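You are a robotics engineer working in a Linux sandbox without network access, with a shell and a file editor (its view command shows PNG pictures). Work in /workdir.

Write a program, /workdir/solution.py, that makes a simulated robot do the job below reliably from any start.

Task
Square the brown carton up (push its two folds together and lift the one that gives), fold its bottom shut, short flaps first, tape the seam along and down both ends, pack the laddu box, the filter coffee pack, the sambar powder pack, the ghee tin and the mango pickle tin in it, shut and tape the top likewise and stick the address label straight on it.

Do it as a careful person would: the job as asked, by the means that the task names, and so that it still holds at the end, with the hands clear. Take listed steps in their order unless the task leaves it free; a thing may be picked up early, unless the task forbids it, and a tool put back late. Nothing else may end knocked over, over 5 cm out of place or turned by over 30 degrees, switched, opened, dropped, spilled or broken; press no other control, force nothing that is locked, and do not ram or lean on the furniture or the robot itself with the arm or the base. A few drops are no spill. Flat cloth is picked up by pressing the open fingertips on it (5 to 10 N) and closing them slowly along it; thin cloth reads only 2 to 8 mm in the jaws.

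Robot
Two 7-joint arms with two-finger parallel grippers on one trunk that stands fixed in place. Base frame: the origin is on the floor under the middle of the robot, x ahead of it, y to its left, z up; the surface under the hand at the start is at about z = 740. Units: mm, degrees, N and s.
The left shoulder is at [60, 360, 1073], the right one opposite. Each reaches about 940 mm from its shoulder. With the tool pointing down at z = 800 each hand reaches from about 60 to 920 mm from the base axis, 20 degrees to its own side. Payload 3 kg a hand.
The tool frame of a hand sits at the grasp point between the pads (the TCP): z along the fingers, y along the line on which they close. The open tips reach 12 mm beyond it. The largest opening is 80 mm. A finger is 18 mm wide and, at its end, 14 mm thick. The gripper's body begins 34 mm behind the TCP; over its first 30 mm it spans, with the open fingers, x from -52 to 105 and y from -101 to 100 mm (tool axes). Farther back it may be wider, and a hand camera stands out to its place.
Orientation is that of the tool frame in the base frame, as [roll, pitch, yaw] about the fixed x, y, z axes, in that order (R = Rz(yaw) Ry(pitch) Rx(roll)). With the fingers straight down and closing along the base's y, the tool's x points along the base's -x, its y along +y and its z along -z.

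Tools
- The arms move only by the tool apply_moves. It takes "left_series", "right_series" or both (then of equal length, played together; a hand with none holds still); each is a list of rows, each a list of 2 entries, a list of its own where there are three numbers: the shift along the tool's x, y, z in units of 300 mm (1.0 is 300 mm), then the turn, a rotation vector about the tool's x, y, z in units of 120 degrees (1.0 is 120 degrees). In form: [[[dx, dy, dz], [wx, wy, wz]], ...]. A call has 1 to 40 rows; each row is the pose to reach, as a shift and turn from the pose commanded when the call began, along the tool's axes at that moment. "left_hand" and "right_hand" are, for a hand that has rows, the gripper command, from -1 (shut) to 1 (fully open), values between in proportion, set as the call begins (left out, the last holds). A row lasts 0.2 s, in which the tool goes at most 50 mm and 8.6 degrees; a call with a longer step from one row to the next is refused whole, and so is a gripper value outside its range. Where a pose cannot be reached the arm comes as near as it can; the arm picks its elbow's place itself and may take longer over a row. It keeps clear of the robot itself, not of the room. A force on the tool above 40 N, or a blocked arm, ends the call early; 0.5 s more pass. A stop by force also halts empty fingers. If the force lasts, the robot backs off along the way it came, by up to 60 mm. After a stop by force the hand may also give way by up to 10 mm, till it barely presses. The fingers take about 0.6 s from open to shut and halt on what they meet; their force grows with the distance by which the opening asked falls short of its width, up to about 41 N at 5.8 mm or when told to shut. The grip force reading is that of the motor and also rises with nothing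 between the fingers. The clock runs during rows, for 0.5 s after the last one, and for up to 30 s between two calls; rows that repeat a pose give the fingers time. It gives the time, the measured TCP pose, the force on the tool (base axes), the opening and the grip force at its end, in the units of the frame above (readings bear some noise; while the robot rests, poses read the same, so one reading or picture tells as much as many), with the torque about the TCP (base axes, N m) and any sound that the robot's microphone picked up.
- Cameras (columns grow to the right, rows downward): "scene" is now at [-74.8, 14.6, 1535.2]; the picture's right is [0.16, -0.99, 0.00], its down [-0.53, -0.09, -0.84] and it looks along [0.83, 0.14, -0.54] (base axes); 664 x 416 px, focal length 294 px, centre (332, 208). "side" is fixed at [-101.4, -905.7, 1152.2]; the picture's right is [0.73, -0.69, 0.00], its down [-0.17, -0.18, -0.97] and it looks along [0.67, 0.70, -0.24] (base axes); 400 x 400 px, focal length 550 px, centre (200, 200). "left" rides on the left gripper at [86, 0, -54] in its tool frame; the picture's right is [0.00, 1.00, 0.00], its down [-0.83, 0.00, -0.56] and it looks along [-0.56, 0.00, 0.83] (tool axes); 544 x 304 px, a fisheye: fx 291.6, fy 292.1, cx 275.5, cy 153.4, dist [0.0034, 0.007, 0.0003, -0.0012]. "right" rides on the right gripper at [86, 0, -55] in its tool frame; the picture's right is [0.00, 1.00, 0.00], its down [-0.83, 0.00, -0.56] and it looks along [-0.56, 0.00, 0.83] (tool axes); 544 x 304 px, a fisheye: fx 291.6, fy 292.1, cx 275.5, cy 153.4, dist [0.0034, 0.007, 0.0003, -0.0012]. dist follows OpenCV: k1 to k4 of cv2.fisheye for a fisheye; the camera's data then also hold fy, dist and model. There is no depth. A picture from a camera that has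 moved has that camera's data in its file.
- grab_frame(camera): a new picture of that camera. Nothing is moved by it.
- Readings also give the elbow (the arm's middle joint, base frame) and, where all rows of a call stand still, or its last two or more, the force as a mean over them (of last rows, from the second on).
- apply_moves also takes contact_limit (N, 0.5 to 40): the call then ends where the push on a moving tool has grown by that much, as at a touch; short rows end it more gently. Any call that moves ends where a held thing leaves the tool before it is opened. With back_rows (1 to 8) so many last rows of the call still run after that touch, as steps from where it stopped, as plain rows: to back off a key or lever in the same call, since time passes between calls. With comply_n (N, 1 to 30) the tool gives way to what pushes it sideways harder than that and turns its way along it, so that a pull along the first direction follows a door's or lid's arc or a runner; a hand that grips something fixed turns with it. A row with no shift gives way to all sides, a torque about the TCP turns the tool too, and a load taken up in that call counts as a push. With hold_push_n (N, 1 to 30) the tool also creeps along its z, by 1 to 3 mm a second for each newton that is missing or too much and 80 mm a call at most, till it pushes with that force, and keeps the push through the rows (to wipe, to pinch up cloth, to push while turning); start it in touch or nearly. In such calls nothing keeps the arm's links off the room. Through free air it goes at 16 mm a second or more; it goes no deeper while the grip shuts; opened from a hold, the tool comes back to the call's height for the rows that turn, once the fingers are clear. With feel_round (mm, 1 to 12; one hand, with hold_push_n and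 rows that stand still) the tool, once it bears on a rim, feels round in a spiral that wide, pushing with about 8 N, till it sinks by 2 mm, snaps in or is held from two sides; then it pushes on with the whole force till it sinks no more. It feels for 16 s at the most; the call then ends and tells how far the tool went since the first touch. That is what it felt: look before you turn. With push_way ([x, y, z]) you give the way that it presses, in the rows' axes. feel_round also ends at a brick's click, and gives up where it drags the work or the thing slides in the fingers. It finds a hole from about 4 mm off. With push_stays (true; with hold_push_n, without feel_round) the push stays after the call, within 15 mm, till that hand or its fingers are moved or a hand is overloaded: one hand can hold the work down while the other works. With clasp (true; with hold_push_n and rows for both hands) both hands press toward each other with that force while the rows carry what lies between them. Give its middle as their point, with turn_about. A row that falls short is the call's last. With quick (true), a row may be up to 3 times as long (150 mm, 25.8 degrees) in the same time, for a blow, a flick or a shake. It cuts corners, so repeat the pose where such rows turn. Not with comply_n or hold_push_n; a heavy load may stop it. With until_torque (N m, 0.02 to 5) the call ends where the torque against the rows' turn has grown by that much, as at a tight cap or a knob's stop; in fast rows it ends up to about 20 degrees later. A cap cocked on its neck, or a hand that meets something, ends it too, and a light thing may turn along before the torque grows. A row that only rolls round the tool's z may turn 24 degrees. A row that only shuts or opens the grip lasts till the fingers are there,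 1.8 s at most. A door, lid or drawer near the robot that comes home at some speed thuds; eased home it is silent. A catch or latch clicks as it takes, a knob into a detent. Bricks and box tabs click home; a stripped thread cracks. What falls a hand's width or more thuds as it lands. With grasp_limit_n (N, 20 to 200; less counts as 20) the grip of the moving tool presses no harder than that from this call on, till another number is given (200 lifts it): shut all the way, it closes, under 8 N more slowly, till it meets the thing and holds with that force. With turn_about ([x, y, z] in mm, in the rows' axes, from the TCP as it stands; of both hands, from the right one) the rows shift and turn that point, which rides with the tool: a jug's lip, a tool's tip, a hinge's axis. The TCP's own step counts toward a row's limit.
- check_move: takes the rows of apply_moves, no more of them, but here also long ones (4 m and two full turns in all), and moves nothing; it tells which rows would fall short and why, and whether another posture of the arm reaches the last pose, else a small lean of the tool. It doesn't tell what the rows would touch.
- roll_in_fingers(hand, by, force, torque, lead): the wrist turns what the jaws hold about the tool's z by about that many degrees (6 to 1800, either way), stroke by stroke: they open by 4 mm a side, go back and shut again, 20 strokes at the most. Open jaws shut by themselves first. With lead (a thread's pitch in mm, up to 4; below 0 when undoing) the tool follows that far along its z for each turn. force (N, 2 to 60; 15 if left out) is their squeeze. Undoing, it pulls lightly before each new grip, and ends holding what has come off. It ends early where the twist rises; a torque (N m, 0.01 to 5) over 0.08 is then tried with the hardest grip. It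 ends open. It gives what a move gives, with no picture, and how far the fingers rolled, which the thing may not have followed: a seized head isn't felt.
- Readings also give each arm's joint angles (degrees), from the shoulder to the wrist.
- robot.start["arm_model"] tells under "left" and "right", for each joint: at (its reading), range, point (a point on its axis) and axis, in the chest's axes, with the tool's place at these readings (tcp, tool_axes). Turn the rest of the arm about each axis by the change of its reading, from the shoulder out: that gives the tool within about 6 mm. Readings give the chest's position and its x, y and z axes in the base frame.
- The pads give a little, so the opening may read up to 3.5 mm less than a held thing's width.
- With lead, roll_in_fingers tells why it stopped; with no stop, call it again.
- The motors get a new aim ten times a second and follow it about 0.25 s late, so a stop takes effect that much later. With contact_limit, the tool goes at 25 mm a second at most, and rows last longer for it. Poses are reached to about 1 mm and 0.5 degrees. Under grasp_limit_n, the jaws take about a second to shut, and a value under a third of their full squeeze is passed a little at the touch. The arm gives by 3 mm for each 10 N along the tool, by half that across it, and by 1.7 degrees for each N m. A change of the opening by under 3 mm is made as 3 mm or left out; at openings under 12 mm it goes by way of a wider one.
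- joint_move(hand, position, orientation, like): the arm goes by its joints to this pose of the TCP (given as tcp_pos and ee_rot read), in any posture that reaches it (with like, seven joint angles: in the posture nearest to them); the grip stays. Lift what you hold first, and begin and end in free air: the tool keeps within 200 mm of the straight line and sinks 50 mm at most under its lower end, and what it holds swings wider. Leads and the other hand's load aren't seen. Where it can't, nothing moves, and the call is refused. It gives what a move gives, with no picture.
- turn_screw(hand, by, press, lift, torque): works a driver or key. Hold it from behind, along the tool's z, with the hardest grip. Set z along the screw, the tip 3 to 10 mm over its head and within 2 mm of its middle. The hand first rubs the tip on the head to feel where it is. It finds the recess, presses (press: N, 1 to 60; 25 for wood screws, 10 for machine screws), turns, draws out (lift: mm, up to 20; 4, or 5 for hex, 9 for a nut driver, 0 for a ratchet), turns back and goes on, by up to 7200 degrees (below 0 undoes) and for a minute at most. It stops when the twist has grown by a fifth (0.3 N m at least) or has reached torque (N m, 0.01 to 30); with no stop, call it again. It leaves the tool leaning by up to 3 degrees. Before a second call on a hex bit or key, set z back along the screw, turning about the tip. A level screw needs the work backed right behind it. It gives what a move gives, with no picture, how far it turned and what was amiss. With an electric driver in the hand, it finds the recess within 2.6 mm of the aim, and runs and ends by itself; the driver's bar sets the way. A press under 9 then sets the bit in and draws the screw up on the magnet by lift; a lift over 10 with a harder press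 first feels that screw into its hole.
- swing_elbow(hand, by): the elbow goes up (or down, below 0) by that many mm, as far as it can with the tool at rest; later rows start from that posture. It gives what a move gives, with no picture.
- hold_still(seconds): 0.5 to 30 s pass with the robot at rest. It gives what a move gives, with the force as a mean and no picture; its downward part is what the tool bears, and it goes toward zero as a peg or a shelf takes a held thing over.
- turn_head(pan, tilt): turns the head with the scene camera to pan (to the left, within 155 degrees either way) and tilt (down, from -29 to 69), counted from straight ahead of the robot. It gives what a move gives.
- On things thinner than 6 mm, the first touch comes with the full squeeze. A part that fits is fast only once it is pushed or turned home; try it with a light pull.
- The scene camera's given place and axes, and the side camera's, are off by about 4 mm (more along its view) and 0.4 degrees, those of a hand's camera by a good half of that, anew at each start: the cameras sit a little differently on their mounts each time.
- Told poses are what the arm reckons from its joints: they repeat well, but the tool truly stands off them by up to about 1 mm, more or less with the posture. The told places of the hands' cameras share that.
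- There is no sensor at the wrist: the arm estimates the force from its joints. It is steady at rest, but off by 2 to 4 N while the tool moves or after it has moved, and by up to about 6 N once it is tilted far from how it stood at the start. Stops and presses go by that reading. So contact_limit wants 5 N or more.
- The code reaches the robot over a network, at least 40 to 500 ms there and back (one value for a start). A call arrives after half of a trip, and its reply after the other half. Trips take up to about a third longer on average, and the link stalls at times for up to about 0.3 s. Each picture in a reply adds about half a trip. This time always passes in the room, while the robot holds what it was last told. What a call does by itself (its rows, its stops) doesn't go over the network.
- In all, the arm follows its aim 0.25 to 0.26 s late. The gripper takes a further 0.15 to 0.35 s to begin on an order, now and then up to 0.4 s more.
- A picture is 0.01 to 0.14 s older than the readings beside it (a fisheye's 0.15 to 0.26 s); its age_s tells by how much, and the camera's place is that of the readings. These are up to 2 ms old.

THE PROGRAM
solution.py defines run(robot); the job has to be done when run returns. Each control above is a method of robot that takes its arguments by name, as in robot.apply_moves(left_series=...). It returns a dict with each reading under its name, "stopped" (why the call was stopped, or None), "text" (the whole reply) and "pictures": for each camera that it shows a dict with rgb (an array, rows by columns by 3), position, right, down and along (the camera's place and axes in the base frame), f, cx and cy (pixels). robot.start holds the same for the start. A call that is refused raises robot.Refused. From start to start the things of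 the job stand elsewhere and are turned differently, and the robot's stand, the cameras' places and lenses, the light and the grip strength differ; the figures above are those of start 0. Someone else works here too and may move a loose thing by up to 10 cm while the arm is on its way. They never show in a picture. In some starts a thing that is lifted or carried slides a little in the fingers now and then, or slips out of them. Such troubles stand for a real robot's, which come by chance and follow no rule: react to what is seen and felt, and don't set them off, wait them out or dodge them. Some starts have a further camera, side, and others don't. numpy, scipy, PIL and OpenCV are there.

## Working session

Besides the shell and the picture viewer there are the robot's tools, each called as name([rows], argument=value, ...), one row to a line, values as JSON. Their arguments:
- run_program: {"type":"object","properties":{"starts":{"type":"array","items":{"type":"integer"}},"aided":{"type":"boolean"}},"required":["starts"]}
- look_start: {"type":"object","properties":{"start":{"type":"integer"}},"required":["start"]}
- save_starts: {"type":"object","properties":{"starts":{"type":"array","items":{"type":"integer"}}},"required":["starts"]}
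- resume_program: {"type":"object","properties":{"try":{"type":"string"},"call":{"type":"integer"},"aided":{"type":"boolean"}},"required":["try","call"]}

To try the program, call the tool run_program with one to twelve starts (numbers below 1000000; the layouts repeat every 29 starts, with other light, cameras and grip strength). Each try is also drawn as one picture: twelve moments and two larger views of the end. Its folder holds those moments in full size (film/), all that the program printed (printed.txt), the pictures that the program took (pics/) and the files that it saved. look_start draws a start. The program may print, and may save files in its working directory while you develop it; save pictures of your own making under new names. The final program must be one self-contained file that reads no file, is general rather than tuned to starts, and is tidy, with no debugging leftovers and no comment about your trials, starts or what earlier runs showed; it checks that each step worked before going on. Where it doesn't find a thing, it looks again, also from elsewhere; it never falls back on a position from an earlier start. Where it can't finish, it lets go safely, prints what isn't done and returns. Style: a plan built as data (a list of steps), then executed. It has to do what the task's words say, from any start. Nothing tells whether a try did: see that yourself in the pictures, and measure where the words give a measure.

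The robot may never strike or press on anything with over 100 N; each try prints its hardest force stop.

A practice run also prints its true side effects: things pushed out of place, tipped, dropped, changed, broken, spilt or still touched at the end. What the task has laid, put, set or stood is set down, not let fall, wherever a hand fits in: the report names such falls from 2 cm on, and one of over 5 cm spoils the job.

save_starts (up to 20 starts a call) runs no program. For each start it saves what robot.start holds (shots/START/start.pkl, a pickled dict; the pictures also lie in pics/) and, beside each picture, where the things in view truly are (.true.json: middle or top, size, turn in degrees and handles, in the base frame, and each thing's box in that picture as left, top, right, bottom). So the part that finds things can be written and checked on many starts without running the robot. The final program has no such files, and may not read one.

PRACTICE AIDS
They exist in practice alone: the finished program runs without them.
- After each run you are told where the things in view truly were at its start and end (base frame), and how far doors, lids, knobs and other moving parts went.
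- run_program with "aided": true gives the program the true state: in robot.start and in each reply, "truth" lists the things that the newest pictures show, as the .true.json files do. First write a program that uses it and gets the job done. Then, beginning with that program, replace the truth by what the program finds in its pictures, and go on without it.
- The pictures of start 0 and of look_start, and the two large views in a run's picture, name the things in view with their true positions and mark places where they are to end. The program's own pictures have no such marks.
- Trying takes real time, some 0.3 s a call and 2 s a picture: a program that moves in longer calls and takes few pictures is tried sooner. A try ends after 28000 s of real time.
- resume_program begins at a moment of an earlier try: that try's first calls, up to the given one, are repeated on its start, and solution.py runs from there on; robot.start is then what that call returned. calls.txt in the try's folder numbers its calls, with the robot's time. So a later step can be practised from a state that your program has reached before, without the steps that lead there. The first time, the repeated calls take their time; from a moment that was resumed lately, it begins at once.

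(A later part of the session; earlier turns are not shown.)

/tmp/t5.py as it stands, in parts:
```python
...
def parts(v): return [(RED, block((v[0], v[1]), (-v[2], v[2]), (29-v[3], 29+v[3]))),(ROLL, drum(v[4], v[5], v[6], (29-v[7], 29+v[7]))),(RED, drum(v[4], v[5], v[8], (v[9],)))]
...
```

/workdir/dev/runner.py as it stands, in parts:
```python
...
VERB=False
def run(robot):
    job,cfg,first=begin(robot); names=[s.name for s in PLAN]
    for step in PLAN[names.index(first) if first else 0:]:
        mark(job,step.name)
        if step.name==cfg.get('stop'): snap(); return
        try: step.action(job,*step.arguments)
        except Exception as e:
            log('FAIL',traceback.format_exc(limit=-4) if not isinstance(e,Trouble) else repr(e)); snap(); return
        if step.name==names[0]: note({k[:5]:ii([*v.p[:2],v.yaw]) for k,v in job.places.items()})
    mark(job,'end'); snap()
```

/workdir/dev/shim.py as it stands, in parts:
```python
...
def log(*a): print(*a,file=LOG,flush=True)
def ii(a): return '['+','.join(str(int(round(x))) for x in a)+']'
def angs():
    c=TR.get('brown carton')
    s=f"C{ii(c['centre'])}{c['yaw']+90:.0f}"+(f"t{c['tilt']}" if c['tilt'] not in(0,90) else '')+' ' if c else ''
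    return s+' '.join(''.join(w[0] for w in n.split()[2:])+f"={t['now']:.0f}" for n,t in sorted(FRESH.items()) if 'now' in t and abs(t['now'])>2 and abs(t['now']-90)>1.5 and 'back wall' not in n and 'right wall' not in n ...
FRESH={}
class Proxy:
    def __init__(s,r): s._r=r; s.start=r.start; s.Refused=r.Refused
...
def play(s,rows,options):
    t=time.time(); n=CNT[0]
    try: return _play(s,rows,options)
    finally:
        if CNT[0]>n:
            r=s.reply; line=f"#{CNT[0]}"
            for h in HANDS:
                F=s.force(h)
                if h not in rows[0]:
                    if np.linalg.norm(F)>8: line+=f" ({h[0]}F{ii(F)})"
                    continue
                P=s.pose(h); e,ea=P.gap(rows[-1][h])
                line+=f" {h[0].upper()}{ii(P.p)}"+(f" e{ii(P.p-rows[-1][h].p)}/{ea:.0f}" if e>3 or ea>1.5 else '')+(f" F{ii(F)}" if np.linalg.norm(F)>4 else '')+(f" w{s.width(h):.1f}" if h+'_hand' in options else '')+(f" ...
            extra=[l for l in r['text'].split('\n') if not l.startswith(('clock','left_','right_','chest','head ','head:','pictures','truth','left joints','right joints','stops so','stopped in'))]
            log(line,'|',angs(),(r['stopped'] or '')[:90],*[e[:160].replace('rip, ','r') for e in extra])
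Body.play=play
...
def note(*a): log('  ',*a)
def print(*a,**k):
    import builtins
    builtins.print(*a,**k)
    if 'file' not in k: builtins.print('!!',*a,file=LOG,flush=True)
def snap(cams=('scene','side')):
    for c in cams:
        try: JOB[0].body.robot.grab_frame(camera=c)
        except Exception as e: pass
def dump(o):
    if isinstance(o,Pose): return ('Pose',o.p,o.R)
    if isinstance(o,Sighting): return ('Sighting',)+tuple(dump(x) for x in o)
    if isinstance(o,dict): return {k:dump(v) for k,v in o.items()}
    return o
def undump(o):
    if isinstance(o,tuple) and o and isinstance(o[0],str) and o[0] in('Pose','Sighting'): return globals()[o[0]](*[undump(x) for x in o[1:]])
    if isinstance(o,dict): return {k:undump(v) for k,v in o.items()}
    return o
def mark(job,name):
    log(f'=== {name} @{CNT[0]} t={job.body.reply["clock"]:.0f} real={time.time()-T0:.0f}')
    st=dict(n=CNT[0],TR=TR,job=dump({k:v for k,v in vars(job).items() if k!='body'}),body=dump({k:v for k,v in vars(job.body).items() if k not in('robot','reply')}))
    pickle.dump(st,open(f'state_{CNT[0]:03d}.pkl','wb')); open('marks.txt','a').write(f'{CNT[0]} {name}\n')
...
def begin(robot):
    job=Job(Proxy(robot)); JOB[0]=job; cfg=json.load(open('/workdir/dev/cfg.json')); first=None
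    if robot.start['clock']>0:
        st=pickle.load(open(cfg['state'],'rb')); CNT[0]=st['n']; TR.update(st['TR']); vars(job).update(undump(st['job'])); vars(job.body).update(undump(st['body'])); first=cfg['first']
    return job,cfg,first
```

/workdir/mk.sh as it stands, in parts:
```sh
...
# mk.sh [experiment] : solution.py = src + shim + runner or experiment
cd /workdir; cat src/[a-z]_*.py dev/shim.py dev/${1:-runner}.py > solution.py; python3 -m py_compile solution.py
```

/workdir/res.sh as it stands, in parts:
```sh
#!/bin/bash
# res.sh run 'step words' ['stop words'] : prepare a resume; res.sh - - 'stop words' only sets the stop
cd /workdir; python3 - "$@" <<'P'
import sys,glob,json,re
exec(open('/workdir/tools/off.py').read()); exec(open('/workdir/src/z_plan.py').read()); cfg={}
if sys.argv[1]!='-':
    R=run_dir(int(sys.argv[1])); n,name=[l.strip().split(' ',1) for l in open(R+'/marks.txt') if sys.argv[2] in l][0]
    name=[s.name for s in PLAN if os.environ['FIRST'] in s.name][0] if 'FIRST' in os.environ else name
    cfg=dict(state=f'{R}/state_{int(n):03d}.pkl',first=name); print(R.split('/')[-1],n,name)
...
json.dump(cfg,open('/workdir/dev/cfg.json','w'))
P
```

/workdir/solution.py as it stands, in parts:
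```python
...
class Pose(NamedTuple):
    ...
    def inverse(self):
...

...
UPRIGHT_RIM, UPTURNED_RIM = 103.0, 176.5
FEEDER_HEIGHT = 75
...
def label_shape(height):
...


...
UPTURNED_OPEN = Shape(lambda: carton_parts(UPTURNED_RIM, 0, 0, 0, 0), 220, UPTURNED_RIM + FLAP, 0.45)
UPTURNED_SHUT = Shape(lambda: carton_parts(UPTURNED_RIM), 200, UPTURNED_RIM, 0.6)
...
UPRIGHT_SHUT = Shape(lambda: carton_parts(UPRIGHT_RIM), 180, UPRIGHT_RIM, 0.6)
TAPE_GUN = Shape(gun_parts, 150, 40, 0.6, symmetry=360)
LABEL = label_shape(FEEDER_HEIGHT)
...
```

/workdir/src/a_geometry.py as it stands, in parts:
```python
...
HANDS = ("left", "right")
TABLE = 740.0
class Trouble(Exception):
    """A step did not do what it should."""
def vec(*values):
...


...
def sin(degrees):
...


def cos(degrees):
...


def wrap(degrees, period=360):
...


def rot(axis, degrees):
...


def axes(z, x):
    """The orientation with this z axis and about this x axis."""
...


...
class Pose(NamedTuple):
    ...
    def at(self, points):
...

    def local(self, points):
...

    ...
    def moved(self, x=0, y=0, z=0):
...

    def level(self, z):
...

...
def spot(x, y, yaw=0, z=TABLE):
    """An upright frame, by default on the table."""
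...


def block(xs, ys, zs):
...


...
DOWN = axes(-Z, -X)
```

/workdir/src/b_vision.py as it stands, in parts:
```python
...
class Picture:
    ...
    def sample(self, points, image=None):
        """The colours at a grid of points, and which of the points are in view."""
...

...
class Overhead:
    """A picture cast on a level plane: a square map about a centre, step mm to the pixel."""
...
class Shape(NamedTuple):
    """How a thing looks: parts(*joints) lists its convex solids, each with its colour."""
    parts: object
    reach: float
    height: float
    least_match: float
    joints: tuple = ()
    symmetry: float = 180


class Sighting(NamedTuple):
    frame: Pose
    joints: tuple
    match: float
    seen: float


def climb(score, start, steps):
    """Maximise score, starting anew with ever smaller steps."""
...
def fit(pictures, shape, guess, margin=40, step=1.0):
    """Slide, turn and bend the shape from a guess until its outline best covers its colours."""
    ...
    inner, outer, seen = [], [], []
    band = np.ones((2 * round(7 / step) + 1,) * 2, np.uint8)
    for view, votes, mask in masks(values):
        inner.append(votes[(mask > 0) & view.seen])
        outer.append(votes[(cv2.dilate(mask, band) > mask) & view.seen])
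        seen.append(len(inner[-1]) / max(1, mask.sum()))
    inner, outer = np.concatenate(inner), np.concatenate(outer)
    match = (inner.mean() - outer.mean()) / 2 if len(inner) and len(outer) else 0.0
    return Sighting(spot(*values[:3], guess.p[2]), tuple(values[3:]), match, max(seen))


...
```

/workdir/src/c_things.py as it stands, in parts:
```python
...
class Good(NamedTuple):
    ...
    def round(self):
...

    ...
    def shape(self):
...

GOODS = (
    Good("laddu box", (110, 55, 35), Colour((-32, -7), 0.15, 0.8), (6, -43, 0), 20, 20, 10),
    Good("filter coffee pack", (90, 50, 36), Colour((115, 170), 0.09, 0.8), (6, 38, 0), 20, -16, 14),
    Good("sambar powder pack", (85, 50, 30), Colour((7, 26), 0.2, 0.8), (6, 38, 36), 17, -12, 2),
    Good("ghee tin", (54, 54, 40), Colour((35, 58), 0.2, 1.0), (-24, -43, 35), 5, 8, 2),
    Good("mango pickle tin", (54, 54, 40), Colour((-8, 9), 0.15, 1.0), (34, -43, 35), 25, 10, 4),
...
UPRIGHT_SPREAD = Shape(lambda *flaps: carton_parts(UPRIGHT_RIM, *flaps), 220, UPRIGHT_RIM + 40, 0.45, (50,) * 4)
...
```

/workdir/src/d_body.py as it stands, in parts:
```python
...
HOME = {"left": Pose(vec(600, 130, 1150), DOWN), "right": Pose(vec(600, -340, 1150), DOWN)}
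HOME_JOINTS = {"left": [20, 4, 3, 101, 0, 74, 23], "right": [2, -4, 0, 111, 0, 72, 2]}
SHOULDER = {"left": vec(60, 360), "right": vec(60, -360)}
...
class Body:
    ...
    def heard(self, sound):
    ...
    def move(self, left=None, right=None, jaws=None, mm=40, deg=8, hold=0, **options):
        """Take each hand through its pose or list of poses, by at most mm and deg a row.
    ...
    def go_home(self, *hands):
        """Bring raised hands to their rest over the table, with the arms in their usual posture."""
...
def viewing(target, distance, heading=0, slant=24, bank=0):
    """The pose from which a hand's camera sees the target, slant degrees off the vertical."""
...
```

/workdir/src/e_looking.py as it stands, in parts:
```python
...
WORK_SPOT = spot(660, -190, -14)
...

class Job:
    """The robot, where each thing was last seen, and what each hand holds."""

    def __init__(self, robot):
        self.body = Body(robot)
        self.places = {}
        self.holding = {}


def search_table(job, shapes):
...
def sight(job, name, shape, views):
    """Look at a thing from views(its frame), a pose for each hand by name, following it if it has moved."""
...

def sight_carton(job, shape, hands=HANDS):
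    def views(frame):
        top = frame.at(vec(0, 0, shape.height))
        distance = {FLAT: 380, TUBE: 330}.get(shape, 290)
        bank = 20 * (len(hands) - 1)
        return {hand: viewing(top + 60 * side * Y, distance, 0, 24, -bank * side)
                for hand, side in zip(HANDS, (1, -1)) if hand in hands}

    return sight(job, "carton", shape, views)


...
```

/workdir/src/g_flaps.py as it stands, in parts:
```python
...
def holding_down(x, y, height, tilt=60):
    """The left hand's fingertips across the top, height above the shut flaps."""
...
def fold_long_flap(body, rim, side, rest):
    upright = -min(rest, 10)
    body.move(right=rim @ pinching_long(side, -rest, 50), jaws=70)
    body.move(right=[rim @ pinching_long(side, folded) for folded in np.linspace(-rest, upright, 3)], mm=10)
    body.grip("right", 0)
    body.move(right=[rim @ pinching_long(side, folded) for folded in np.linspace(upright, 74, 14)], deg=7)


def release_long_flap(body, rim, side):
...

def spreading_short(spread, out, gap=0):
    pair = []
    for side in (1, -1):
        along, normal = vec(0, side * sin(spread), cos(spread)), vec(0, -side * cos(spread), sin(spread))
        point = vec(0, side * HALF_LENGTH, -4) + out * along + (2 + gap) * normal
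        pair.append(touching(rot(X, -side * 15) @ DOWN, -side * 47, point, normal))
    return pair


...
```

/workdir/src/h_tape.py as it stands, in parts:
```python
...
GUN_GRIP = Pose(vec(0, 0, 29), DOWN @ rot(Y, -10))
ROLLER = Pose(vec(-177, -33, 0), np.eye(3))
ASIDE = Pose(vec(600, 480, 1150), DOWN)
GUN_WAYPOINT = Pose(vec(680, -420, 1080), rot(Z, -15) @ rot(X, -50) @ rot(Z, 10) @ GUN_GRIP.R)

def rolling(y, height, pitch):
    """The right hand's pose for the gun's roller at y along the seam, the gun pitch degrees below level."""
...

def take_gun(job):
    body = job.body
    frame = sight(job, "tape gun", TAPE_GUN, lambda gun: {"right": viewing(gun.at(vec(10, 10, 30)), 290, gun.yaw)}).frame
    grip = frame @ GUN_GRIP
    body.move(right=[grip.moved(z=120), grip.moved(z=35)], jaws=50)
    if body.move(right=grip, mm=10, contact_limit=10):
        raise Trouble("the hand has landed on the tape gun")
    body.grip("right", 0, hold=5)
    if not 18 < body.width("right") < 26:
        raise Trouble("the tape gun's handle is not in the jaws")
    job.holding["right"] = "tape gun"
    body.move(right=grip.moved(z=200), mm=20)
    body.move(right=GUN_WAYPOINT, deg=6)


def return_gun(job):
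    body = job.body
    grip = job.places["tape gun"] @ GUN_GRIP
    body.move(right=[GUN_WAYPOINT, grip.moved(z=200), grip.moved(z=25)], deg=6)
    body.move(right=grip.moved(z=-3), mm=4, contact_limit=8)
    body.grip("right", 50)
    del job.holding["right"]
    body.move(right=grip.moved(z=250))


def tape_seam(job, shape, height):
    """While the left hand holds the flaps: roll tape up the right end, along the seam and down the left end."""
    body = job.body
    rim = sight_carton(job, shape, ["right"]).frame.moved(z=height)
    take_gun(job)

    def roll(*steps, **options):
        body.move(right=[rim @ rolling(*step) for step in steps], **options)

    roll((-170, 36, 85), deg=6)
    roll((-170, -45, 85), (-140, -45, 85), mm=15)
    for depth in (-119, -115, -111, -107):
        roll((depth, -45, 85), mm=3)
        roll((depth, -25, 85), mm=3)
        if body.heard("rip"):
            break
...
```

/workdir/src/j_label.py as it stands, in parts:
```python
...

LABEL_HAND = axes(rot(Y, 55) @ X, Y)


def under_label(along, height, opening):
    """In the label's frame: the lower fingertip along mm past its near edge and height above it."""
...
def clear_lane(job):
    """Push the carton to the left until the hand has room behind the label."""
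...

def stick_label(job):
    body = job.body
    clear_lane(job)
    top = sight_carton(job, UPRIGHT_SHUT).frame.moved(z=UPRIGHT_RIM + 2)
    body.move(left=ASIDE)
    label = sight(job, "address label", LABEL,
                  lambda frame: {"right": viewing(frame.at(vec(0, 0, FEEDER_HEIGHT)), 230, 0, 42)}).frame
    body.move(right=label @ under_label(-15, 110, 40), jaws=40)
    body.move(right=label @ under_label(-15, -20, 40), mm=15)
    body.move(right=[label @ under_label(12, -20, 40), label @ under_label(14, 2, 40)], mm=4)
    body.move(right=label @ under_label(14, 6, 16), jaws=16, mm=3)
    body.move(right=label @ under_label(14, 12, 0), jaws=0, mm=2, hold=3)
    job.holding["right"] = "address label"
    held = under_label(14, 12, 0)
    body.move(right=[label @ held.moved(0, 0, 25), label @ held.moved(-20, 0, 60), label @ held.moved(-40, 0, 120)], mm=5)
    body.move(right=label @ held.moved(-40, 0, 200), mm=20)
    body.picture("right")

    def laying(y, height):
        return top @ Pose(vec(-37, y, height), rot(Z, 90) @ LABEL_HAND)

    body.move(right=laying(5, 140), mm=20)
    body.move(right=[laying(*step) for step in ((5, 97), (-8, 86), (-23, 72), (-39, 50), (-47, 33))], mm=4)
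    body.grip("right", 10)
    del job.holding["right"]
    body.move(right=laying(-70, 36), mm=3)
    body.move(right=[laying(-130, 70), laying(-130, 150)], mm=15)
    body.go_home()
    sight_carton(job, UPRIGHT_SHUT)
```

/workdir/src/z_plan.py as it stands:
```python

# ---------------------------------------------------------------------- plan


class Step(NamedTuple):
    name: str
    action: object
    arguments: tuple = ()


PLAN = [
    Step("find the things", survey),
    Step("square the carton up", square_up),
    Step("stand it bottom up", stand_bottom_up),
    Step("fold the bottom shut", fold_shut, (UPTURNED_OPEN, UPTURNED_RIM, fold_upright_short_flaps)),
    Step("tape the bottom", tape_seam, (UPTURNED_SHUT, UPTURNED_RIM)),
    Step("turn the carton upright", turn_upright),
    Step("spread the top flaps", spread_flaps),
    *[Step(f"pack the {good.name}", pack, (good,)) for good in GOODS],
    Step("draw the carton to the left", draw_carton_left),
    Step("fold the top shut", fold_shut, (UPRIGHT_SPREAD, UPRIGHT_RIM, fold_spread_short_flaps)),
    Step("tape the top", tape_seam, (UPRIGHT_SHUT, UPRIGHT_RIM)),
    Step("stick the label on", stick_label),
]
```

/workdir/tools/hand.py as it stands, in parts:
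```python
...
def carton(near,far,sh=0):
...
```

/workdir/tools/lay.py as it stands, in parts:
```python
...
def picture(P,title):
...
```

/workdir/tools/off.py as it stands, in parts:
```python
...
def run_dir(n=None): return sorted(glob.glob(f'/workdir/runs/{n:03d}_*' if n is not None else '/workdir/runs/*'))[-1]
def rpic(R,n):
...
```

View /workdir/v/m.png

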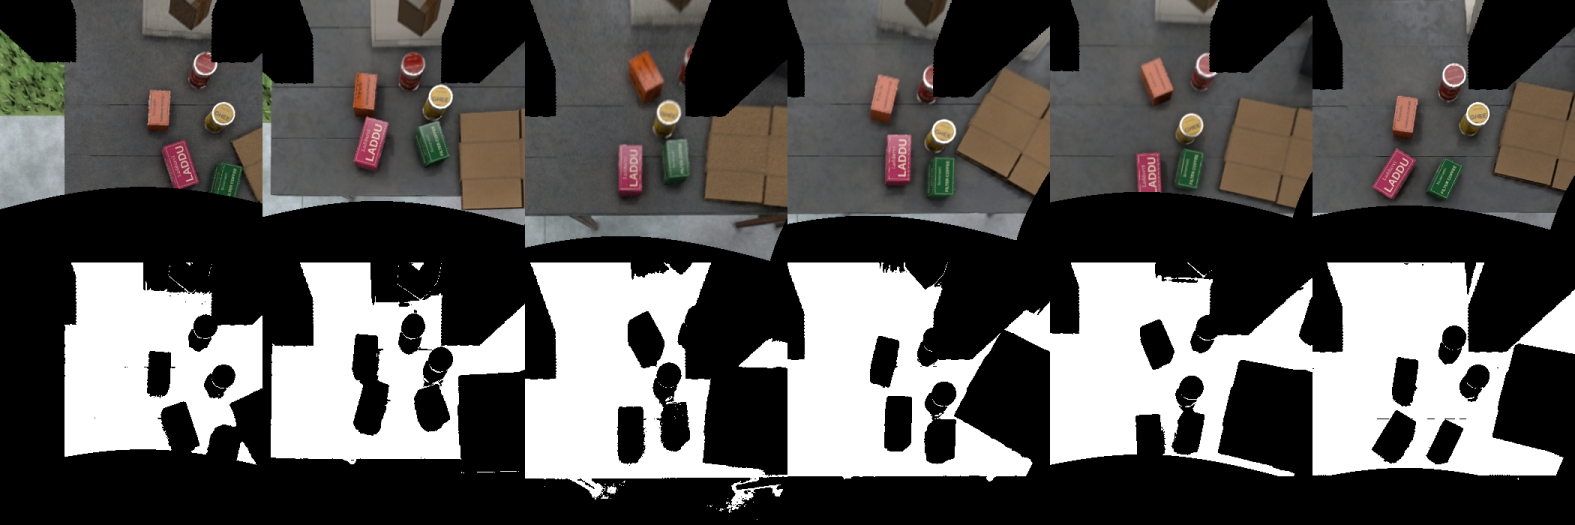

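```bash
cd /workdir && python3 tools/mont.py v/m.png 3 1.0 runs/064*/p298_right.png runs/064*/p306_right.png runs/064*/p316_right.png runs/058*/p155_left.png runs/058*/p170_left.png runs/058*/p185_left.png runs/058*/p200_left.png runs/058*/p215_left.png runs/058*/p209_right.png
```

```text
(no output)
```

View /workdir/v/m.png

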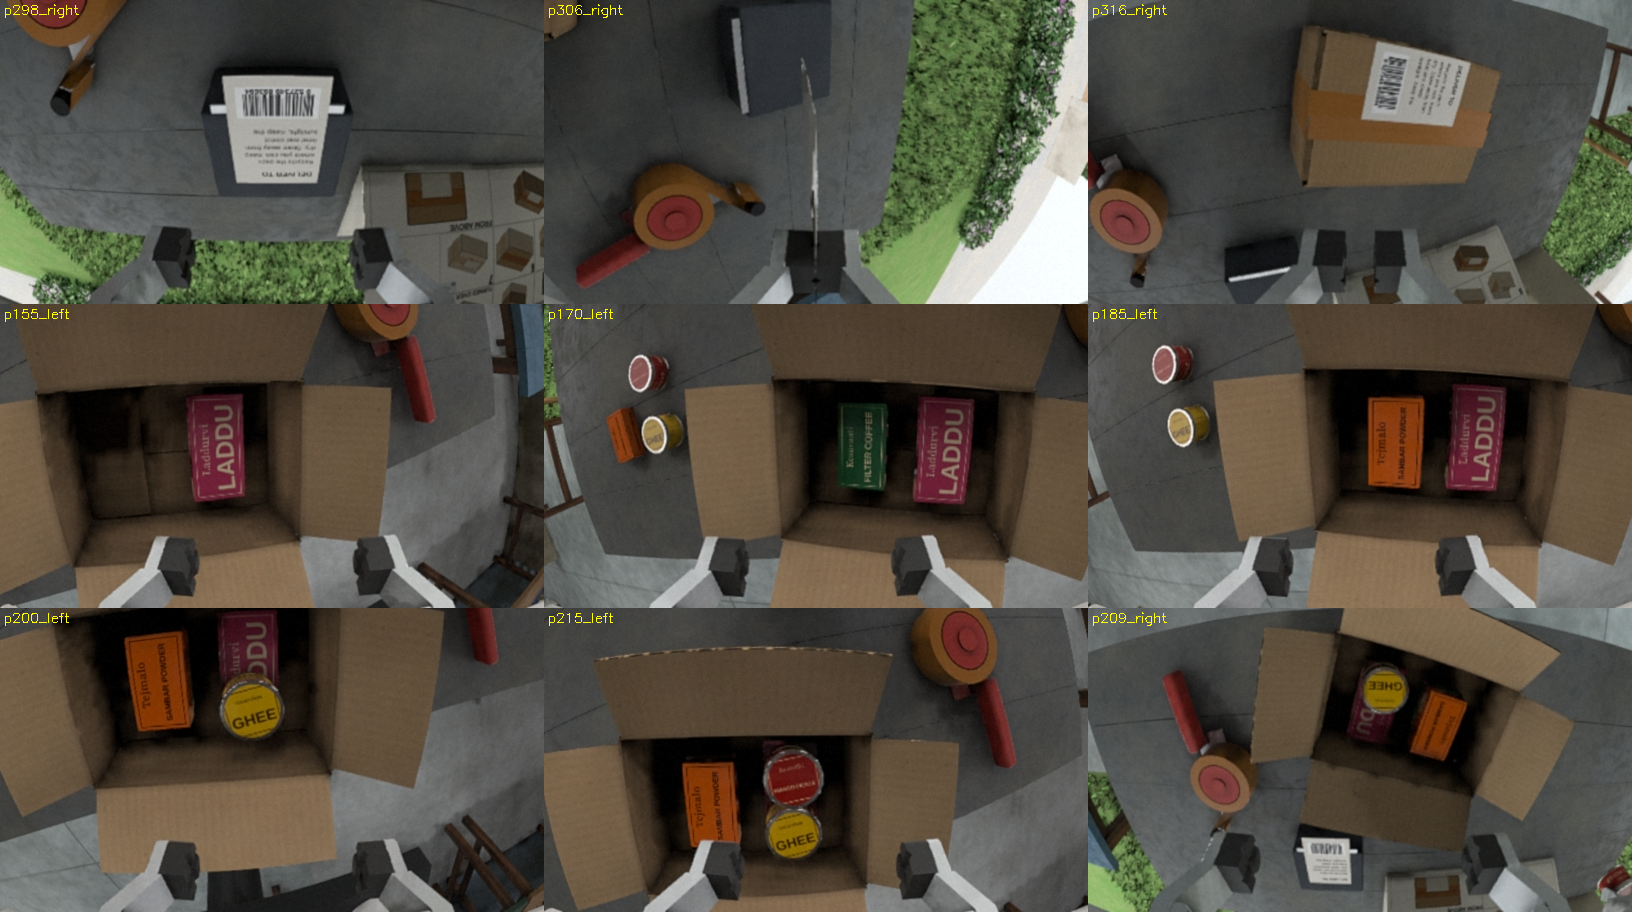

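```bash
cd /workdir && cat > src/i_goods.py <<'P'

# --------------------------------------------------------------------- goods

CAMERA_FAR = axes(-Z, X)
OVER_PARKING = Pose(vec(650, 230, 1080), rot(Y, -20) @ CAMERA_FAR)
BITE = 3
REACHES, LEANS = (795, 825, 852, 872, 888), (5, 15, 25, 35, 45)


def reach_of(hand, frame):
    """How far a place is from a hand's shoulder, and in which direction."""
    offset = frame.p[:2] - SHOULDER[hand]
    return np.linalg.norm(offset), np.degrees(np.arctan2(offset[1], offset[0]))


def aloft(hand, pose):
    """High above a pose, and drawn in a little where the arm is near its full stretch."""
    distance, heading = reach_of(hand, pose)
    return pose.level(990).moved(*-max(0, distance - 780) / 3 * vec(cos(heading), sin(heading)))


def grip_on(good, lean):
    """The hand's pose in the frame of a thing that it holds by its top."""
    return Pose(vec(0, 0, good.size[2] - BITE), rot(Y, -lean) @ CAMERA_FAR)


def facing(good, hand, frame):
    """The thing's frame, turned as far as its shape or the wrist's range asks."""
    heading = reach_of(hand, frame)[1]
    turn = 5 if good.round else max(-16, wrap(frame.yaw - heading - 55, 180) + 55)
    return spot(*frame.p[:2], heading + turn)


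def is_handy(good, frame):
    """Whether the thing stands clear of the work, where the left hand can take it to pack it."""
    nearest = WORK_SPOT.local(frame.at(good.shape.parts()[0][1]))[:, 1].min()
    return (nearest > 238 and WORK_SPOT.local(frame.p)[1] > 270
            and reach_of("left", frame)[0] < np.interp(good.lean, LEANS, REACHES))


def way_to_take(good, frame):
    """The hand that reaches the thing, and how far it leans."""
    distances = {hand: reach_of(hand, frame)[0] for hand in HANDS}
    hand = "left" if distances["left"] < max(REACHES[-1], distances["right"]) else "right"
    return hand, max(good.lean, np.interp(distances[hand], REACHES, LEANS))


def turn_camera_far(body, hand):
    if body.aim[hand].R[0, 0] < 0:
        side = 1 if hand == "left" else -1
        body.move(**{hand: Pose(HOME[hand].p + vec(30, 40 * side, -100), rot(Z, -90 * side) @ DOWN)})


def sight_good(job, good):
    """Look at a thing from close above with the hand that can take it."""
    body = job.body
    hand, _ = way_to_take(good, job.places[good.name])
    if hand == "right":
        body.move(left=Pose(ASIDE.p, body.aim["left"].R))
    turn_camera_far(body, hand)

    def hover(frame):
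        return (facing(good, hand, frame) @ grip_on(good, way_to_take(good, frame)[1])).moved(z=120)

    body.move(**{hand: aloft(hand, hover(job.places[good.name]))}, jaws=80)
    return sight(job, good.name, good.shape, lambda frame: {hand: hover(frame)}).frame


def pick(job, good):
    """Grip the thing that has just been sighted and lift it; tells the hand and its pose on the thing."""
    body, frame = job.body, job.places[good.name]
    hand, lean = way_to_take(good, frame)
    pose = facing(good, hand, frame) @ grip_on(good, lean)
    body.move(**{hand: [pose.moved(z=60), pose.moved(z=25)]}, jaws=good.size[1] + 22)
    if body.move(**{hand: pose}, mm=10, contact_limit=8):
        raise Trouble(f"the hand has landed on the {good.name}")
    body.grip(hand, 0, hold=6, grasp_limit_n=20)
    if not -5 < body.width(hand) - good.size[1] < 2:
        raise Trouble(f"the {good.name} is not square in the jaws")
    job.holding[hand] = Held(good.name, body.width(hand), pose)
    body.move(**{hand: [pose.moved(z=60), aloft(hand, pose)]}, mm=25)
    return hand, grip_on(good, lean)


def set_down(job, hand, pose):
    """Lower the held thing to a pose, or until it touches, let go and rise."""
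    body = job.body
    body.move(**{hand: [aloft(hand, pose), pose.moved(z=130), pose.moved(z=50)]}, mm=25)
    body.move(**{hand: pose}, mm=6, contact_limit=6)
    body.grip(hand, job.holding.pop(hand).width + 11)
    body.move(**{hand: [pose.moved(z=130), aloft(hand, pose)]}, mm=20)


def free_place(job, good):
    """The nearest bare patch of table on which the thing would be handy."""
    body, frame = job.body, job.places[good.name]
    hand, lean = way_to_take(good, frame)
    turn_camera_far(body, "left")
    body.move(left=[body.aim["left"].level(1000), OVER_PARKING], jaws=80)
    view = Overhead(body.picture("left"), vec(680, 230, TABLE), 280, 4.0)
    _, saturation, value = cv2.split(cv2.medianBlur(view.hsv, 3))
    bare = np.pad(view.seen & (saturation < 0.2) & (value > 0.45) & (value < 1.5), 1)
    room = cv2.distanceTransform(bare.astype(np.uint8), cv2.DIST_L2, 5)[1:-1, 1:-1] * view.step
    points = view.points[(room > max(60, good.size[0] / 2 + 16)) & (WORK_SPOT.local(view.points)[..., 1] > 295)]
    for point in sorted(points, key=lambda point: np.linalg.norm(point - frame.p)):
        place = spot(*point[:2], -12)
        if 540 < reach_of("left", place)[0] < 775 and reach_of(hand, place)[0] < np.interp(lean, LEANS, REACHES):
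            return facing(good, hand, place)
    raise Trouble(f"there is no free place for the {good.name}")


def park(job, good):
    """Move a thing that is in the way, or too far off to be packed, to a handy place."""
    place = free_place(job, good)
    sight_good(job, good)
    hand, grip = pick(job, good)
    set_down(job, hand, place @ grip)
    job.places[good.name] = place
    if hand == "right":
        job.body.go_home("right")
    sight_good(job, good)


def clear_work_area(job):
    awkward = [good for good in GOODS if not is_handy(good, job.places[good.name])]
    for good in sorted(awkward, key=lambda good: job.places[good.name].p[0]):
        park(job, good)
    if awkward:
        job.body.move(left=job.body.aim["left"].level(1000))
        job.body.go_home()


def lies_packed(job, good, floor):
    """Whether the left camera sees the thing's top at its place in the carton."""
    length, width, height = good.size
    top = block(np.linspace(-0.3, 0.3, 9) * length, np.linspace(-0.3, 0.3, 9) * width, (height,)) + good.place
    colours, seen = job.body.picture("left").sample(floor.at(top)[None])
    share = good.colour._replace(saturation=0.55, white=0).share(cv2.cvtColor(colours, cv2.COLOR_RGB2HSV))
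    note('packed', seen.mean(), share[seen].mean())
    return seen.any() and share[seen].mean() > 0.25


def pack(job, good):
    body = job.body
    if not is_handy(good, sight_good(job, good)):
        park(job, good)
    hand, grip = pick(job, good)
    floor = sight_carton(job, UPRIGHT_SPREAD, ["right"]).frame.moved(z=9)
    body.move(right=HOME["right"].moved(y=-80))
    low_edge = vec(0, np.sign(good.slant) * good.size[1] / 2, 0)
    turn = rot(X, -good.slant)
    slanted = Pose(vec(*good.place) + good.lift * Z + low_edge - turn @ low_edge, turn)
    set_down(job, hand, floor @ slanted @ grip)
    body.grip(hand, 80)
    if not lies_packed(job, good, floor):
        raise Trouble(f"the {good.name} is not at its place in the carton")
P
python3 - <<'P'
exec(open('/workdir/tools/off.py').read())
R=run_dir(58); floor=spot(660,-190,-14.5,749)
for k,(g,n) in enumerate(zip(GOODS,(155,170,185,200,215))):
    out=[]
    for m in (155,170,185,200,215)[max(0,k-1):k+1]:
        length,width,height=g.size
        top=block(np.linspace(-0.3,0.3,9)*length,np.linspace(-0.3,0.3,9)*width,(height,))+g.place
        c,seen=rpic(R,m).sample(floor.at(top)[None]); hsv=cv2.cvtColor(c,cv2.COLOR_RGB2HSV)
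        out.append((m,round(seen.mean(),2),[round(float(g.colour._replace(saturation=s,white=0).share(hsv)[seen].mean()),2) for s in (0.3,0.55)],np.median(hsv[seen],0).round(2).tolist()))
    print(g.name,out)
# tape
R=run_dir(65); rim=spot(682,-112,-12,843)
def prof(pic,pts):
    c,seen=pic.sample(rim.at(pts)); hsv=cv2.cvtColor(c,cv2.COLOR_RGB2HSV); return hsv,np.log(c+.01)
xs=np.arange(-70,71,10)
for n,pts in ((2,[[(x,114,z) for x in xs] for z in (-10,-35)]),(3,[[(x,-114,z) for x in xs] for z in (-10,-35)]),(5,[[(x,y,2) for x in xs] for y in (-100,90)])):
    hsv,lg=prof(rpic(R,n),np.array(pts,float)); print(n,(hsv[...,1]*100).astype(int),hsv[0,:,0].astype(int))
R=run_dir(64)
for n in (288,289,294,295):
    rim=spot(677,-138,-11,843) if n<290 else spot(682,-112,-12,843)
    hsv,lg=prof(rpic(R,n),np.array([[(x,y,2) for x in xs] for y in (-90,0,90)],float)); print(n,(hsv[...,1]*100).astype(int),hsv[1,:,0].astype(int),(hsv[1,:,2]*10).astype(int))
P
```

```text
laddu box [(155, np.float64(1.0), [0.64, 0.39], [343.32000732421875, 0.5299999713897705, 1.5800000429153442])]
filter coffee pack [(155, np.float64(1.0), [0.0, 0.0], [29.809999465942383, 0.5, 0.5099999904632568]), (170, np.float64(1.0), [0.68, 0.3], [132.11000061035156, 0.44999998807907104, 0.75])]
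sambar powder pack [(170, np.float64(1.0), [0.0, 0.0], [134.75999450683594, 0.47999998927116394, 0.7699999809265137]), (185, np.float64(1.0), [0.98, 0.97], [21.6299991607666, 0.8700000047683716, 1.9800000190734863])]
ghee tin [(185, np.float64(1.0), [0.03, 0.01], [35.709999084472656, 0.5600000023841858, 1.4500000476837158]), (200, np.float64(1.0), [0.98, 0.97], [45.619998931884766, 0.9800000190734863, 1.9199999570846558])]
mango pickle tin [(200, np.float64(1.0), [0.15, 0.05], [344.1300048828125, 0.6200000047683716, 0.9700000286102295]), (215, np.float64(1.0), [0.83, 0.76], [3.509999990463257, 0.7900000214576721, 1.3600000143051147])]
2 [[ 2  5  4  5  2 59 56 50 49 57  4  5  6  5  6]
 [ 1  3  2  3  4 62 60 63 54 53  2  1  7  5  2]] [198  68  68  47  57  39  38  35  37  39  56  59  49  80  77]
3 [[ 1  1  1  2  1 63 65 61 60 63  2  1  1  1  0]
 [ 1  1  3  6  4 65 64 64 64 61  3  0  5  1  1]] [229  69  58 242  41  39  40  38  37  38 202 193 108  43 295]
5 [[ 0  1  3  3  2 55 61 57 58 53  2  1  1  1  1]
 [ 3  1  4  1  2 54 53 50 55 52  0  2  2  1  0]] [171 355  71  27  54  37  37  36  37  37  22  83  73  43  10]
288 [[39 40 41 42 42 54 63 63 60 60 43 40 42 41 42]
 [39 41 42 40 43 54 61 61 58 59 41 42 42 42 40]
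 [40 42 41 41 41 54 58 58 56 56 40 41 41 42 40]] [29 29 30 28 33 29 28 27 28 27 31 31 31 30 30] [14 15 14 15 15 16 17 17 17 17 16 16 17 16 16]
289 [[42 42 42 41 42 71 69 65 65 64 42 41 41 41 40]
 [41 42 42 42 41 68 69 66 66 62 43 42 43 43 40]
 [41 42 41 43 42 54 54 52 51 53 42 42 41 42 38]] [29 29 31 31 31 29 29 28 28 27 32 30 29 31 30] [15 15 15 15 15 16 16 17 17 16 16 16 16 16 15]
294 [[42 41 42 40 41 56 67 64 61 62 43 42 41 41 40]
 [39 41 42 43 42 52 61 61 59 58 42 40 42 42 41]
 [40 41 40 41 40 50 58 61 56 57 40 42 43 42 41]] [31 30 30 31 30 28 27 28 27 27 29 30 31 31 31] [14 15 15 15 16 17 17 17 17 18 17 17 16 16 16]
295 [[41 43 42 42 41 70 71 65 63 61 41 41 41 42 41]
 [41 42 42 41 42 68 69 65 63 64 42 42 42 41 40]
 [41 42 42 41 40 53 53 50 50 50 41 41 41 40 40]] [29 31 30 29 30 28 29 28 28 28 30 31 31 29 30] [16 16 16 17 16 17 18 18 18 18 17 17 17 17 17]
```

```bash
cd /workdir && python3 - <<'P'
def sub(p,a,b):
    s=open(p).read(); assert a in s,(p,a); open(p,'w').write(s.replace(a,b))
sub('src/i_goods.py','saturation=0.55','saturation=0.3')
sub('src/i_goods.py',"    note('packed', seen.mean(), share[seen].mean())\n","")
sub('src/i_goods.py',"share[seen].mean() > 0.25","share[seen].mean() > 0.35")
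sub('src/e_looking.py','''class Job:
    """The robot, where each thing was last seen, and what each hand holds."""
''','''class Held(NamedTuple):
    """A thing in a hand, its width in the jaws, and the hand's pose that puts it back."""
    name: str
    width: float
    origin: Pose


class Job:
    """The robot, where each thing was last seen, what each hand holds, and what has slipped out."""
''')
sub('src/e_looking.py','''        self.holding = {}
''','''        self.holding = {}
        self.dropped = {}
''')
sub('src/e_looking.py','''def sight_carton(job, shape, hands=HANDS):''','''def sight_carton(job, shape, hands=HANDS):''')
sub('src/e_looking.py','''    match: float
''','') if False else None
sub('src/b_vision.py','''    seen: float

''','''    seen: float
    pictures: list

''')
sub('src/b_vision.py','match, max(seen))','match, max(seen), pictures)')
sub('src/g_flaps.py','''    body.grip("right", 0)
''','''    body.grip("right", 0)
    if body.width("right") < 1.5:
        raise Trouble("the flap is not in the jaws")
''')
s=open('src/h_tape.py').read()
s=s[:s.index('def take_gun')]+'''def take_gun(job):
    body = job.body
    frame = sight(job, "tape gun", TAPE_GUN, lambda gun: {"right": viewing(gun.at(vec(10, 10, 30)), 290, gun.yaw)}).frame
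    grip = frame @ GUN_GRIP
    body.move(right=[grip.moved(z=120), grip.moved(z=35)], jaws=50)
    if body.move(right=grip, mm=10, contact_limit=10):
        raise Trouble("the hand has landed on the tape gun")
    body.grip("right", 0, hold=5, grasp_limit_n=200)
    if not 18 < body.width("right") < 26:
        raise Trouble("the tape gun's handle is not in the jaws")
    job.holding["right"] = Held("tape gun", body.width("right"), job.dropped.pop("tape gun", grip))
    body.move(right=grip.moved(z=200), mm=20)
    body.move(right=GUN_WAYPOINT, deg=6)


def return_gun(job):
    body, grip = job.body, job.holding["right"].origin
    body.move(right=[GUN_WAYPOINT, grip.moved(z=200), grip.moved(z=25)], deg=6)
    body.move(right=grip.moved(z=-3), mm=4, contact_limit=8)
    body.grip("right", 50)
    del job.holding["right"]
    job.places["tape gun"] = grip @ GUN_GRIP.inverse()
    body.move(right=grip.moved(z=250))


def roll(body, rim, *steps, **options):
    body.move(right=[rim @ rolling(*step) for step in steps], **options)


def roll_on_wall(body, rim, side, start, pitch):
    """Set the roller on an end wall and roll a first stretch, pressing harder until tape is heard to run."""
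    end = start + 20 * np.sign(-25 - start)
    for depth in np.arange(118, 104, -4):
        roll(body, rim, (side * depth, start, pitch), mm=3)
        roll(body, rim, (side * depth, end, pitch), mm=3)
        if body.heard("rip"):
            return side * depth
        roll(body, rim, (side * 135, end, pitch), (side * 135, start, pitch), mm=10)
    raise Trouble("the tape does not take on the end wall")


def shows_tape(pictures, points):
    """Whether a strip that differs from the card on both its sides covers these points, given as rows across it."""
    contrasts = []
    for picture in pictures:
        colours, seen = picture.sample(points, cv2.blur(picture.rgb, (3, 3)))
        logs = np.log(colours + 0.01)
        card = (logs[:, 0] + logs[:, 3]) / 2
        contrasts.append(np.linalg.norm(logs[:, 1:3] - card[:, None], axis=2).min(1) * seen.all(1))
    note('tape', (np.max(contrasts, 0) * 100).astype(int))
    return np.mean(np.max(contrasts, 0) > 0.07) > 0.8


def check_tape(job, shape, height):
    """Look at the seam from above and at each end wall from its side."""
    body = job.body
    found = sight_carton(job, shape)
    rim = found.frame.moved(z=height)
    across = vec(-45, -9, 9, 45)[:, None] * X
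    body.move(**{hand: viewing(rim.at(vec(0, 114 * side, -50)), 200, rim.yaw - 90 * side, 56)
                 for hand, side in zip(HANDS, (1, -1))}, jaws=80)
    stretches = {"seam": (found.pictures, block((0,), range(-105, 106, 15), (2,))),
                 **{hand + " end": ([body.picture(hand)], block((0,), (114 * side,), range(-10, -35, -4)))
                    for hand, side in zip(HANDS, (1, -1))}}
    body.move(**HOME)
    bare = [name for name, (pictures, line) in stretches.items() if not shows_tape(pictures, rim.at(line[:, None] + across))]
    if bare:
        raise Trouble("there is no tape on the " + " or the ".join(bare))


def tape_seam(job, shape, height):
    """While the left hand holds the carton: roll tape up the right end, along the seam and down the left end."""
    body = job.body
    if body.aim["left"].p[2] > TABLE + height + 60:
        hold_flaps_again(body, sight_carton(job, shape).frame.moved(z=height))
    rim = sight_carton(job, shape, ["right"]).frame.moved(z=height)
    take_gun(job)

    roll(body, rim, (-170, 36, 85), deg=6)
    roll(body, rim, (-170, -TAIL, 85), (-140, -TAIL, 85), mm=15)
    wall = roll_on_wall(body, rim, -1, -TAIL, 85)
    roll(body, rim, (wall, 0, 85), (-118, 8, 85), (-112, 12, 85), (-100, 12, 85), (-60, 12, 85), mm=5)
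    body.move(left=rim @ holding_down(0, 50, 20), mm=5)
    body.move(left=[rim @ holding_down(0, 90, 60), rim @ holding_down(0, 300, 100), ASIDE], mm=25)
    roll(body, rim, (-20, 9, 70), (20, 9, 55), (60, 9, 45), (105, 9, 45), mm=6, deg=3)
    roll(body, rim, (112, 12, 45), (134, 12, 35), (134, -8, 16), mm=5, deg=3)

    brace = Pose(rim.at(vec(0, 58, 6)), BRACING)
    around = [Pose(vec(560, 400, 1230), BRACING), Pose(vec(600, 30, 1200), BRACING), brace.moved(z=90)]
    body.move(left=around + [brace.moved(z=28)], right=body.aim["right"], jaws=0)
    body.move(left=brace, right=body.aim["right"], mm=4)
    wall = roll_on_wall(body, rim, 1, -8, 16)
    roll(body, rim, (wall, -TAIL, 16), (135, -TAIL, 16), mm=4)
    body.move(left=around[::-1])

    roll(body, rim, *[(y, -TAIL, pitch) for y, pitch in ((140, 40), (150, 55), (165, 70), (180, 85), (230, 85))], mm=10)
    roll(body, rim, (230, 170, 85), (-200, 170, 85))
    return_gun(job)
    body.go_home()
    check_tape(job, shape, height)
'''
s=s.replace('ASIDE = Pose(vec(600, 480, 1150), DOWN)\n','''TAIL = 45
BRACING = rot(vec(0.6, 0.8, 0), -3) @ rot(Z, -55) @ DOWN
''')
open('src/h_tape.py','w').write(s)
sub('src/d_body.py','HOME_JOINTS =','ASIDE = Pose(vec(600, 480, 1150), DOWN)\nHOME_JOINTS =')
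sub('src/g_flaps.py','''def spreading_short(''','''def hold_flaps_again(body, rim):
    """Press both folded long flaps down once more."""
    body.move(left=[rim @ holding_down(0, 90, 170), rim @ holding_down(0, 50, 75)], right=HOME["right"], jaws=80)
    body.move(left=[rim @ holding_down(0, 50, 5), rim @ holding_down(0, 48, -13)], mm=4)


def spreading_short(''')
s=open('src/j_label.py').read()
s=s[:s.index('def stick_label')]+'''def peel_label(job):
    """Slip a finger under the label's free end, pinch it and lift the label off its feeder."""
    body = job.body
    body.move(left=ASIDE)
    label = sight(job, "address label", LABEL,
                  lambda frame: {"right": viewing(frame.at(vec(0, 0, FEEDER_HEIGHT)), 230, 0, 42)}).frame
    body.move(right=label @ under_label(-15, 110, 40), jaws=40)
    body.move(right=label @ under_label(-15, -20, 40), mm=15)
    body.move(right=[label @ under_label(12, -20, 40), label @ under_label(14, 2, 40)], mm=4)
    body.move(right=label @ under_label(14, 6, 16), jaws=16, mm=3)
    held = under_label(14, 12, 0)
    body.move(right=label @ held, jaws=0, mm=2, hold=3)
    body.move(right=[label @ held.moved(*shift) for shift in ((0, 0, 25), (-20, 0, 60), (-40, 0, 120))], mm=5)
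    body.move(right=label @ held.moved(-40, 0, 200), mm=20)
    if fit([body.picture("right")], LABEL, label).match > LABEL.least_match:
        raise Trouble("the label has stayed on its feeder")


def stick_label(job):
    """Lay the label lengthwise on the near half of the top, its hanging end first."""
    body = job.body
    clear_lane(job)
    top = sight_carton(job, UPRIGHT_SHUT).frame.moved(z=UPRIGHT_RIM + 2)
    peel_label(job)

    def laying(y, height):
        return top @ Pose(vec(LABEL_ASIDE, y, height), rot(Z, 90) @ LABEL_HAND)

    body.move(right=laying(5, 140), mm=20)
    body.move(right=[laying(*step) for step in ((5, 97), (-8, 86), (-23, 72), (-39, 50), (-47, 33))], mm=4)
    body.grip("right", 10)
    body.move(right=laying(-70, 36), mm=3)
    body.move(right=[laying(-130, 70), laying(-130, 150)], mm=15)
    body.go_home()


def press_label(job):
    """See that the label lies straight on the top, and dab it down all over."""
    body = job.body
    found = sight_carton(job, UPRIGHT_SHUT)
    shape = label_shape(UPRIGHT_RIM + 2)
    label = fit(found.pictures, shape, found.frame @ spot(LABEL_ASIDE, 0, 90, 0))
    note('label', found.frame.local(label.frame.p), wrap(label.frame.yaw - found.frame.yaw, 180), label.match)
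    if label.match < shape.least_match:
        raise Trouble("the label is not on the carton")
    turn = rot(Z, wrap(label.frame.yaw - 90, 180))
    dabs = [Pose(label.frame.at(vec(x, 0, shape.height + 12)), turn @ rot(Z, 90) @ DOWN) for x in (0, 24, 46, -24, -46)]
    body.move(left=ASIDE, right=dabs[0].moved(z=60), jaws={"right": 34})
    body.move(right=[dab.moved(z=z) for dab in dabs for z in (12, 2, -4, -4, 12)], mm=5)
    body.move(right=dabs[-1].moved(z=200))
    body.go_home()
    if abs(wrap(label.frame.yaw - found.frame.yaw, 90)) > 6:
        raise Trouble("the label is not straight")
'''
s=s.replace("LABEL_HAND = axes(rot(Y, 55) @ X, Y)\n","LABEL_HAND = axes(rot(Y, 55) @ X, Y)\nLABEL_ASIDE = -32\n")
open('src/j_label.py','w').write(s)
open('src/z_plan.py','w').write('''
# ---------------------------------------------------------------------- plan


class Step(NamedTuple):
    name: str
    action: object
    arguments: tuple = ()
    tries: int = 2


PLAN = [
    Step("find the things", survey),
    Step("clear the work area", clear_work_area, tries=4),
    Step("square the carton up", square_up, tries=3),
    Step("stand the carton bottom up", stand_bottom_up),
    Step("fold the bottom shut", fold_shut, (UPTURNED_OPEN, UPTURNED_RIM, fold_upright_short_flaps)),
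    Step("tape the bottom", tape_seam, (UPTURNED_SHUT, UPTURNED_RIM), 4),
    Step("turn the carton upright", turn_upright),
    Step("spread the top flaps", spread_flaps),
    *[Step(f"pack the {good.name}", pack, (good,), 4) for good in GOODS],
    Step("draw the carton to the left", draw_carton_left),
    Step("fold the top shut", fold_shut, (UPRIGHT_SPREAD, UPRIGHT_RIM, fold_spread_short_flaps)),
    Step("tape the top", tape_seam, (UPRIGHT_SHUT, UPRIGHT_RIM), 4),
    Step("stick the label on", stick_label, tries=3),
    Step("press the label down", press_label),
]


def let_go(job):
    """Back both hands out, put back what they still hold, and bring them to rest."""
    body = job.body
    for hand in HANDS:
        pose, held = body.pose(hand), job.holding.get(hand)
        if held and abs(body.width(hand) - held.width) > 6:
            job.dropped[held.name] = job.holding.pop(hand).origin
        if hand not in job.holding:
            body.grip(hand, min(80, body.width(hand) + 14))
            pose = pose @ Pose(-40 * Z, np.eye(3))
        body.move(**{hand: [pose, aloft(hand, pose).level(max(pose.p[2], 1100))]}, mm=15)
        if hand not in job.holding:
            body.go_home(hand)
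    for hand, held in list(job.holding.items()):
        if held.name == "tape gun":
            return_gun(job)
        else:
            set_down(job, hand, held.origin)
        body.go_home(hand)


def carry_out(job, step):
    """Try a step until it works, letting go after each failure; tells whether it has worked."""
    troubles = Trouble, job.body.robot.Refused
    for _ in range(step.tries):
        try:
            step.action(job, *step.arguments)
            return True
        except troubles as trouble:
            print(f"Trouble in '{step.name}': {trouble}")
        for _ in range(3):
            try:
                let_go(job)
                break
            except troubles as trouble:
                print(f"Trouble in letting go: {trouble}")
    return False


def run(robot):
    job = Job(robot)
    for index, step in enumerate(PLAN):
        if not carry_out(job, step):
            print("Not done: " + "; ".join(left.name for left in PLAN[index:]))
            return
    print("The carton is packed, taped and labelled.")
''')
open('dev/runner.py','w').write('''def run(robot):
    job,cfg,first=begin(robot); names=[s.name for s in PLAN]
    global let_go
    _let_go=let_go
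    def let_go(job): snap(); _let_go(job)
    for step in PLAN[names.index(first) if first else 0:]:
        mark(job,step.name)
        if step.name==cfg.get('stop'): snap(); return
        try:
            if not carry_out(job,step._replace(tries=min(step.tries,cfg.get('tries',9)))): log('FAIL',step.name); snap(); return
        except Exception as e:
            log('FAIL',traceback.format_exc(limit=-4)); snap(); return
        if step.name==names[0]: note({k[:5]:ii([*v.p[:2],v.yaw]) for k,v in job.places.items()})
    mark(job,'end'); snap()
''')
sub('dev/shim.py',"    if isinstance(o,Sighting): return ('Sighting',)+tuple(dump(x) for x in o)","    if isinstance(o,Held): return ('Held',)+tuple(dump(x) for x in o)")
sub('dev/shim.py',"('Pose','Sighting')","('Pose','Held')")
sub('dev/shim.py',"FRESH={}\n",'''FRESH={}; LAST={}
def moves():
    s=''
    for n,t in FRESH.items():
        if 'carton' in n: continue
        p=np.array(t['centre']); o=LAST.get(n)
        if o is None or np.linalg.norm(p-o[0])>3 or t['tilt']!=o[1]:
            if o is not None: s+=f" {n.split()[0][:3]}{ii(p)}{t['yaw']:.0f}"+(f"t{t['tilt']}" if t['tilt'] else '')
            LAST[n]=(p,t['tilt'])
    return s
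''')
sub('dev/shim.py',"log(line,'|',angs(),","log(line,'|',angs()+moves(),")
P
cat > tools/sum.py <<'P'
import sys,glob,re
for n in sys.argv[1:]:
  for R in sorted(glob.glob(f'/workdir/runs/{int(n):03d}_*')):
    L=open(R+'/log.txt').read().splitlines(); m=[l for l in L if l.startswith('===')]
    print(R.split('/')[-1],m[-1])
    for i,l in enumerate(L):
        if l.startswith(('!!','REFUSED','FAIL')): print('    ',[x.split()[0] for x in L[:i] if x.startswith('#')][-1],l[:170])
        elif l.startswith('   label'): print('  ',l[:100])
        elif re.search('heard:.*(thud|crack|clat|knock)',l): print('    ',l.split()[0],l[l.index('heard'):][:80])
P
./res.sh - ; ./mk.sh; python3 -m pyflakes solution.py 2>/dev/null | head
```

```text
(no output)
```

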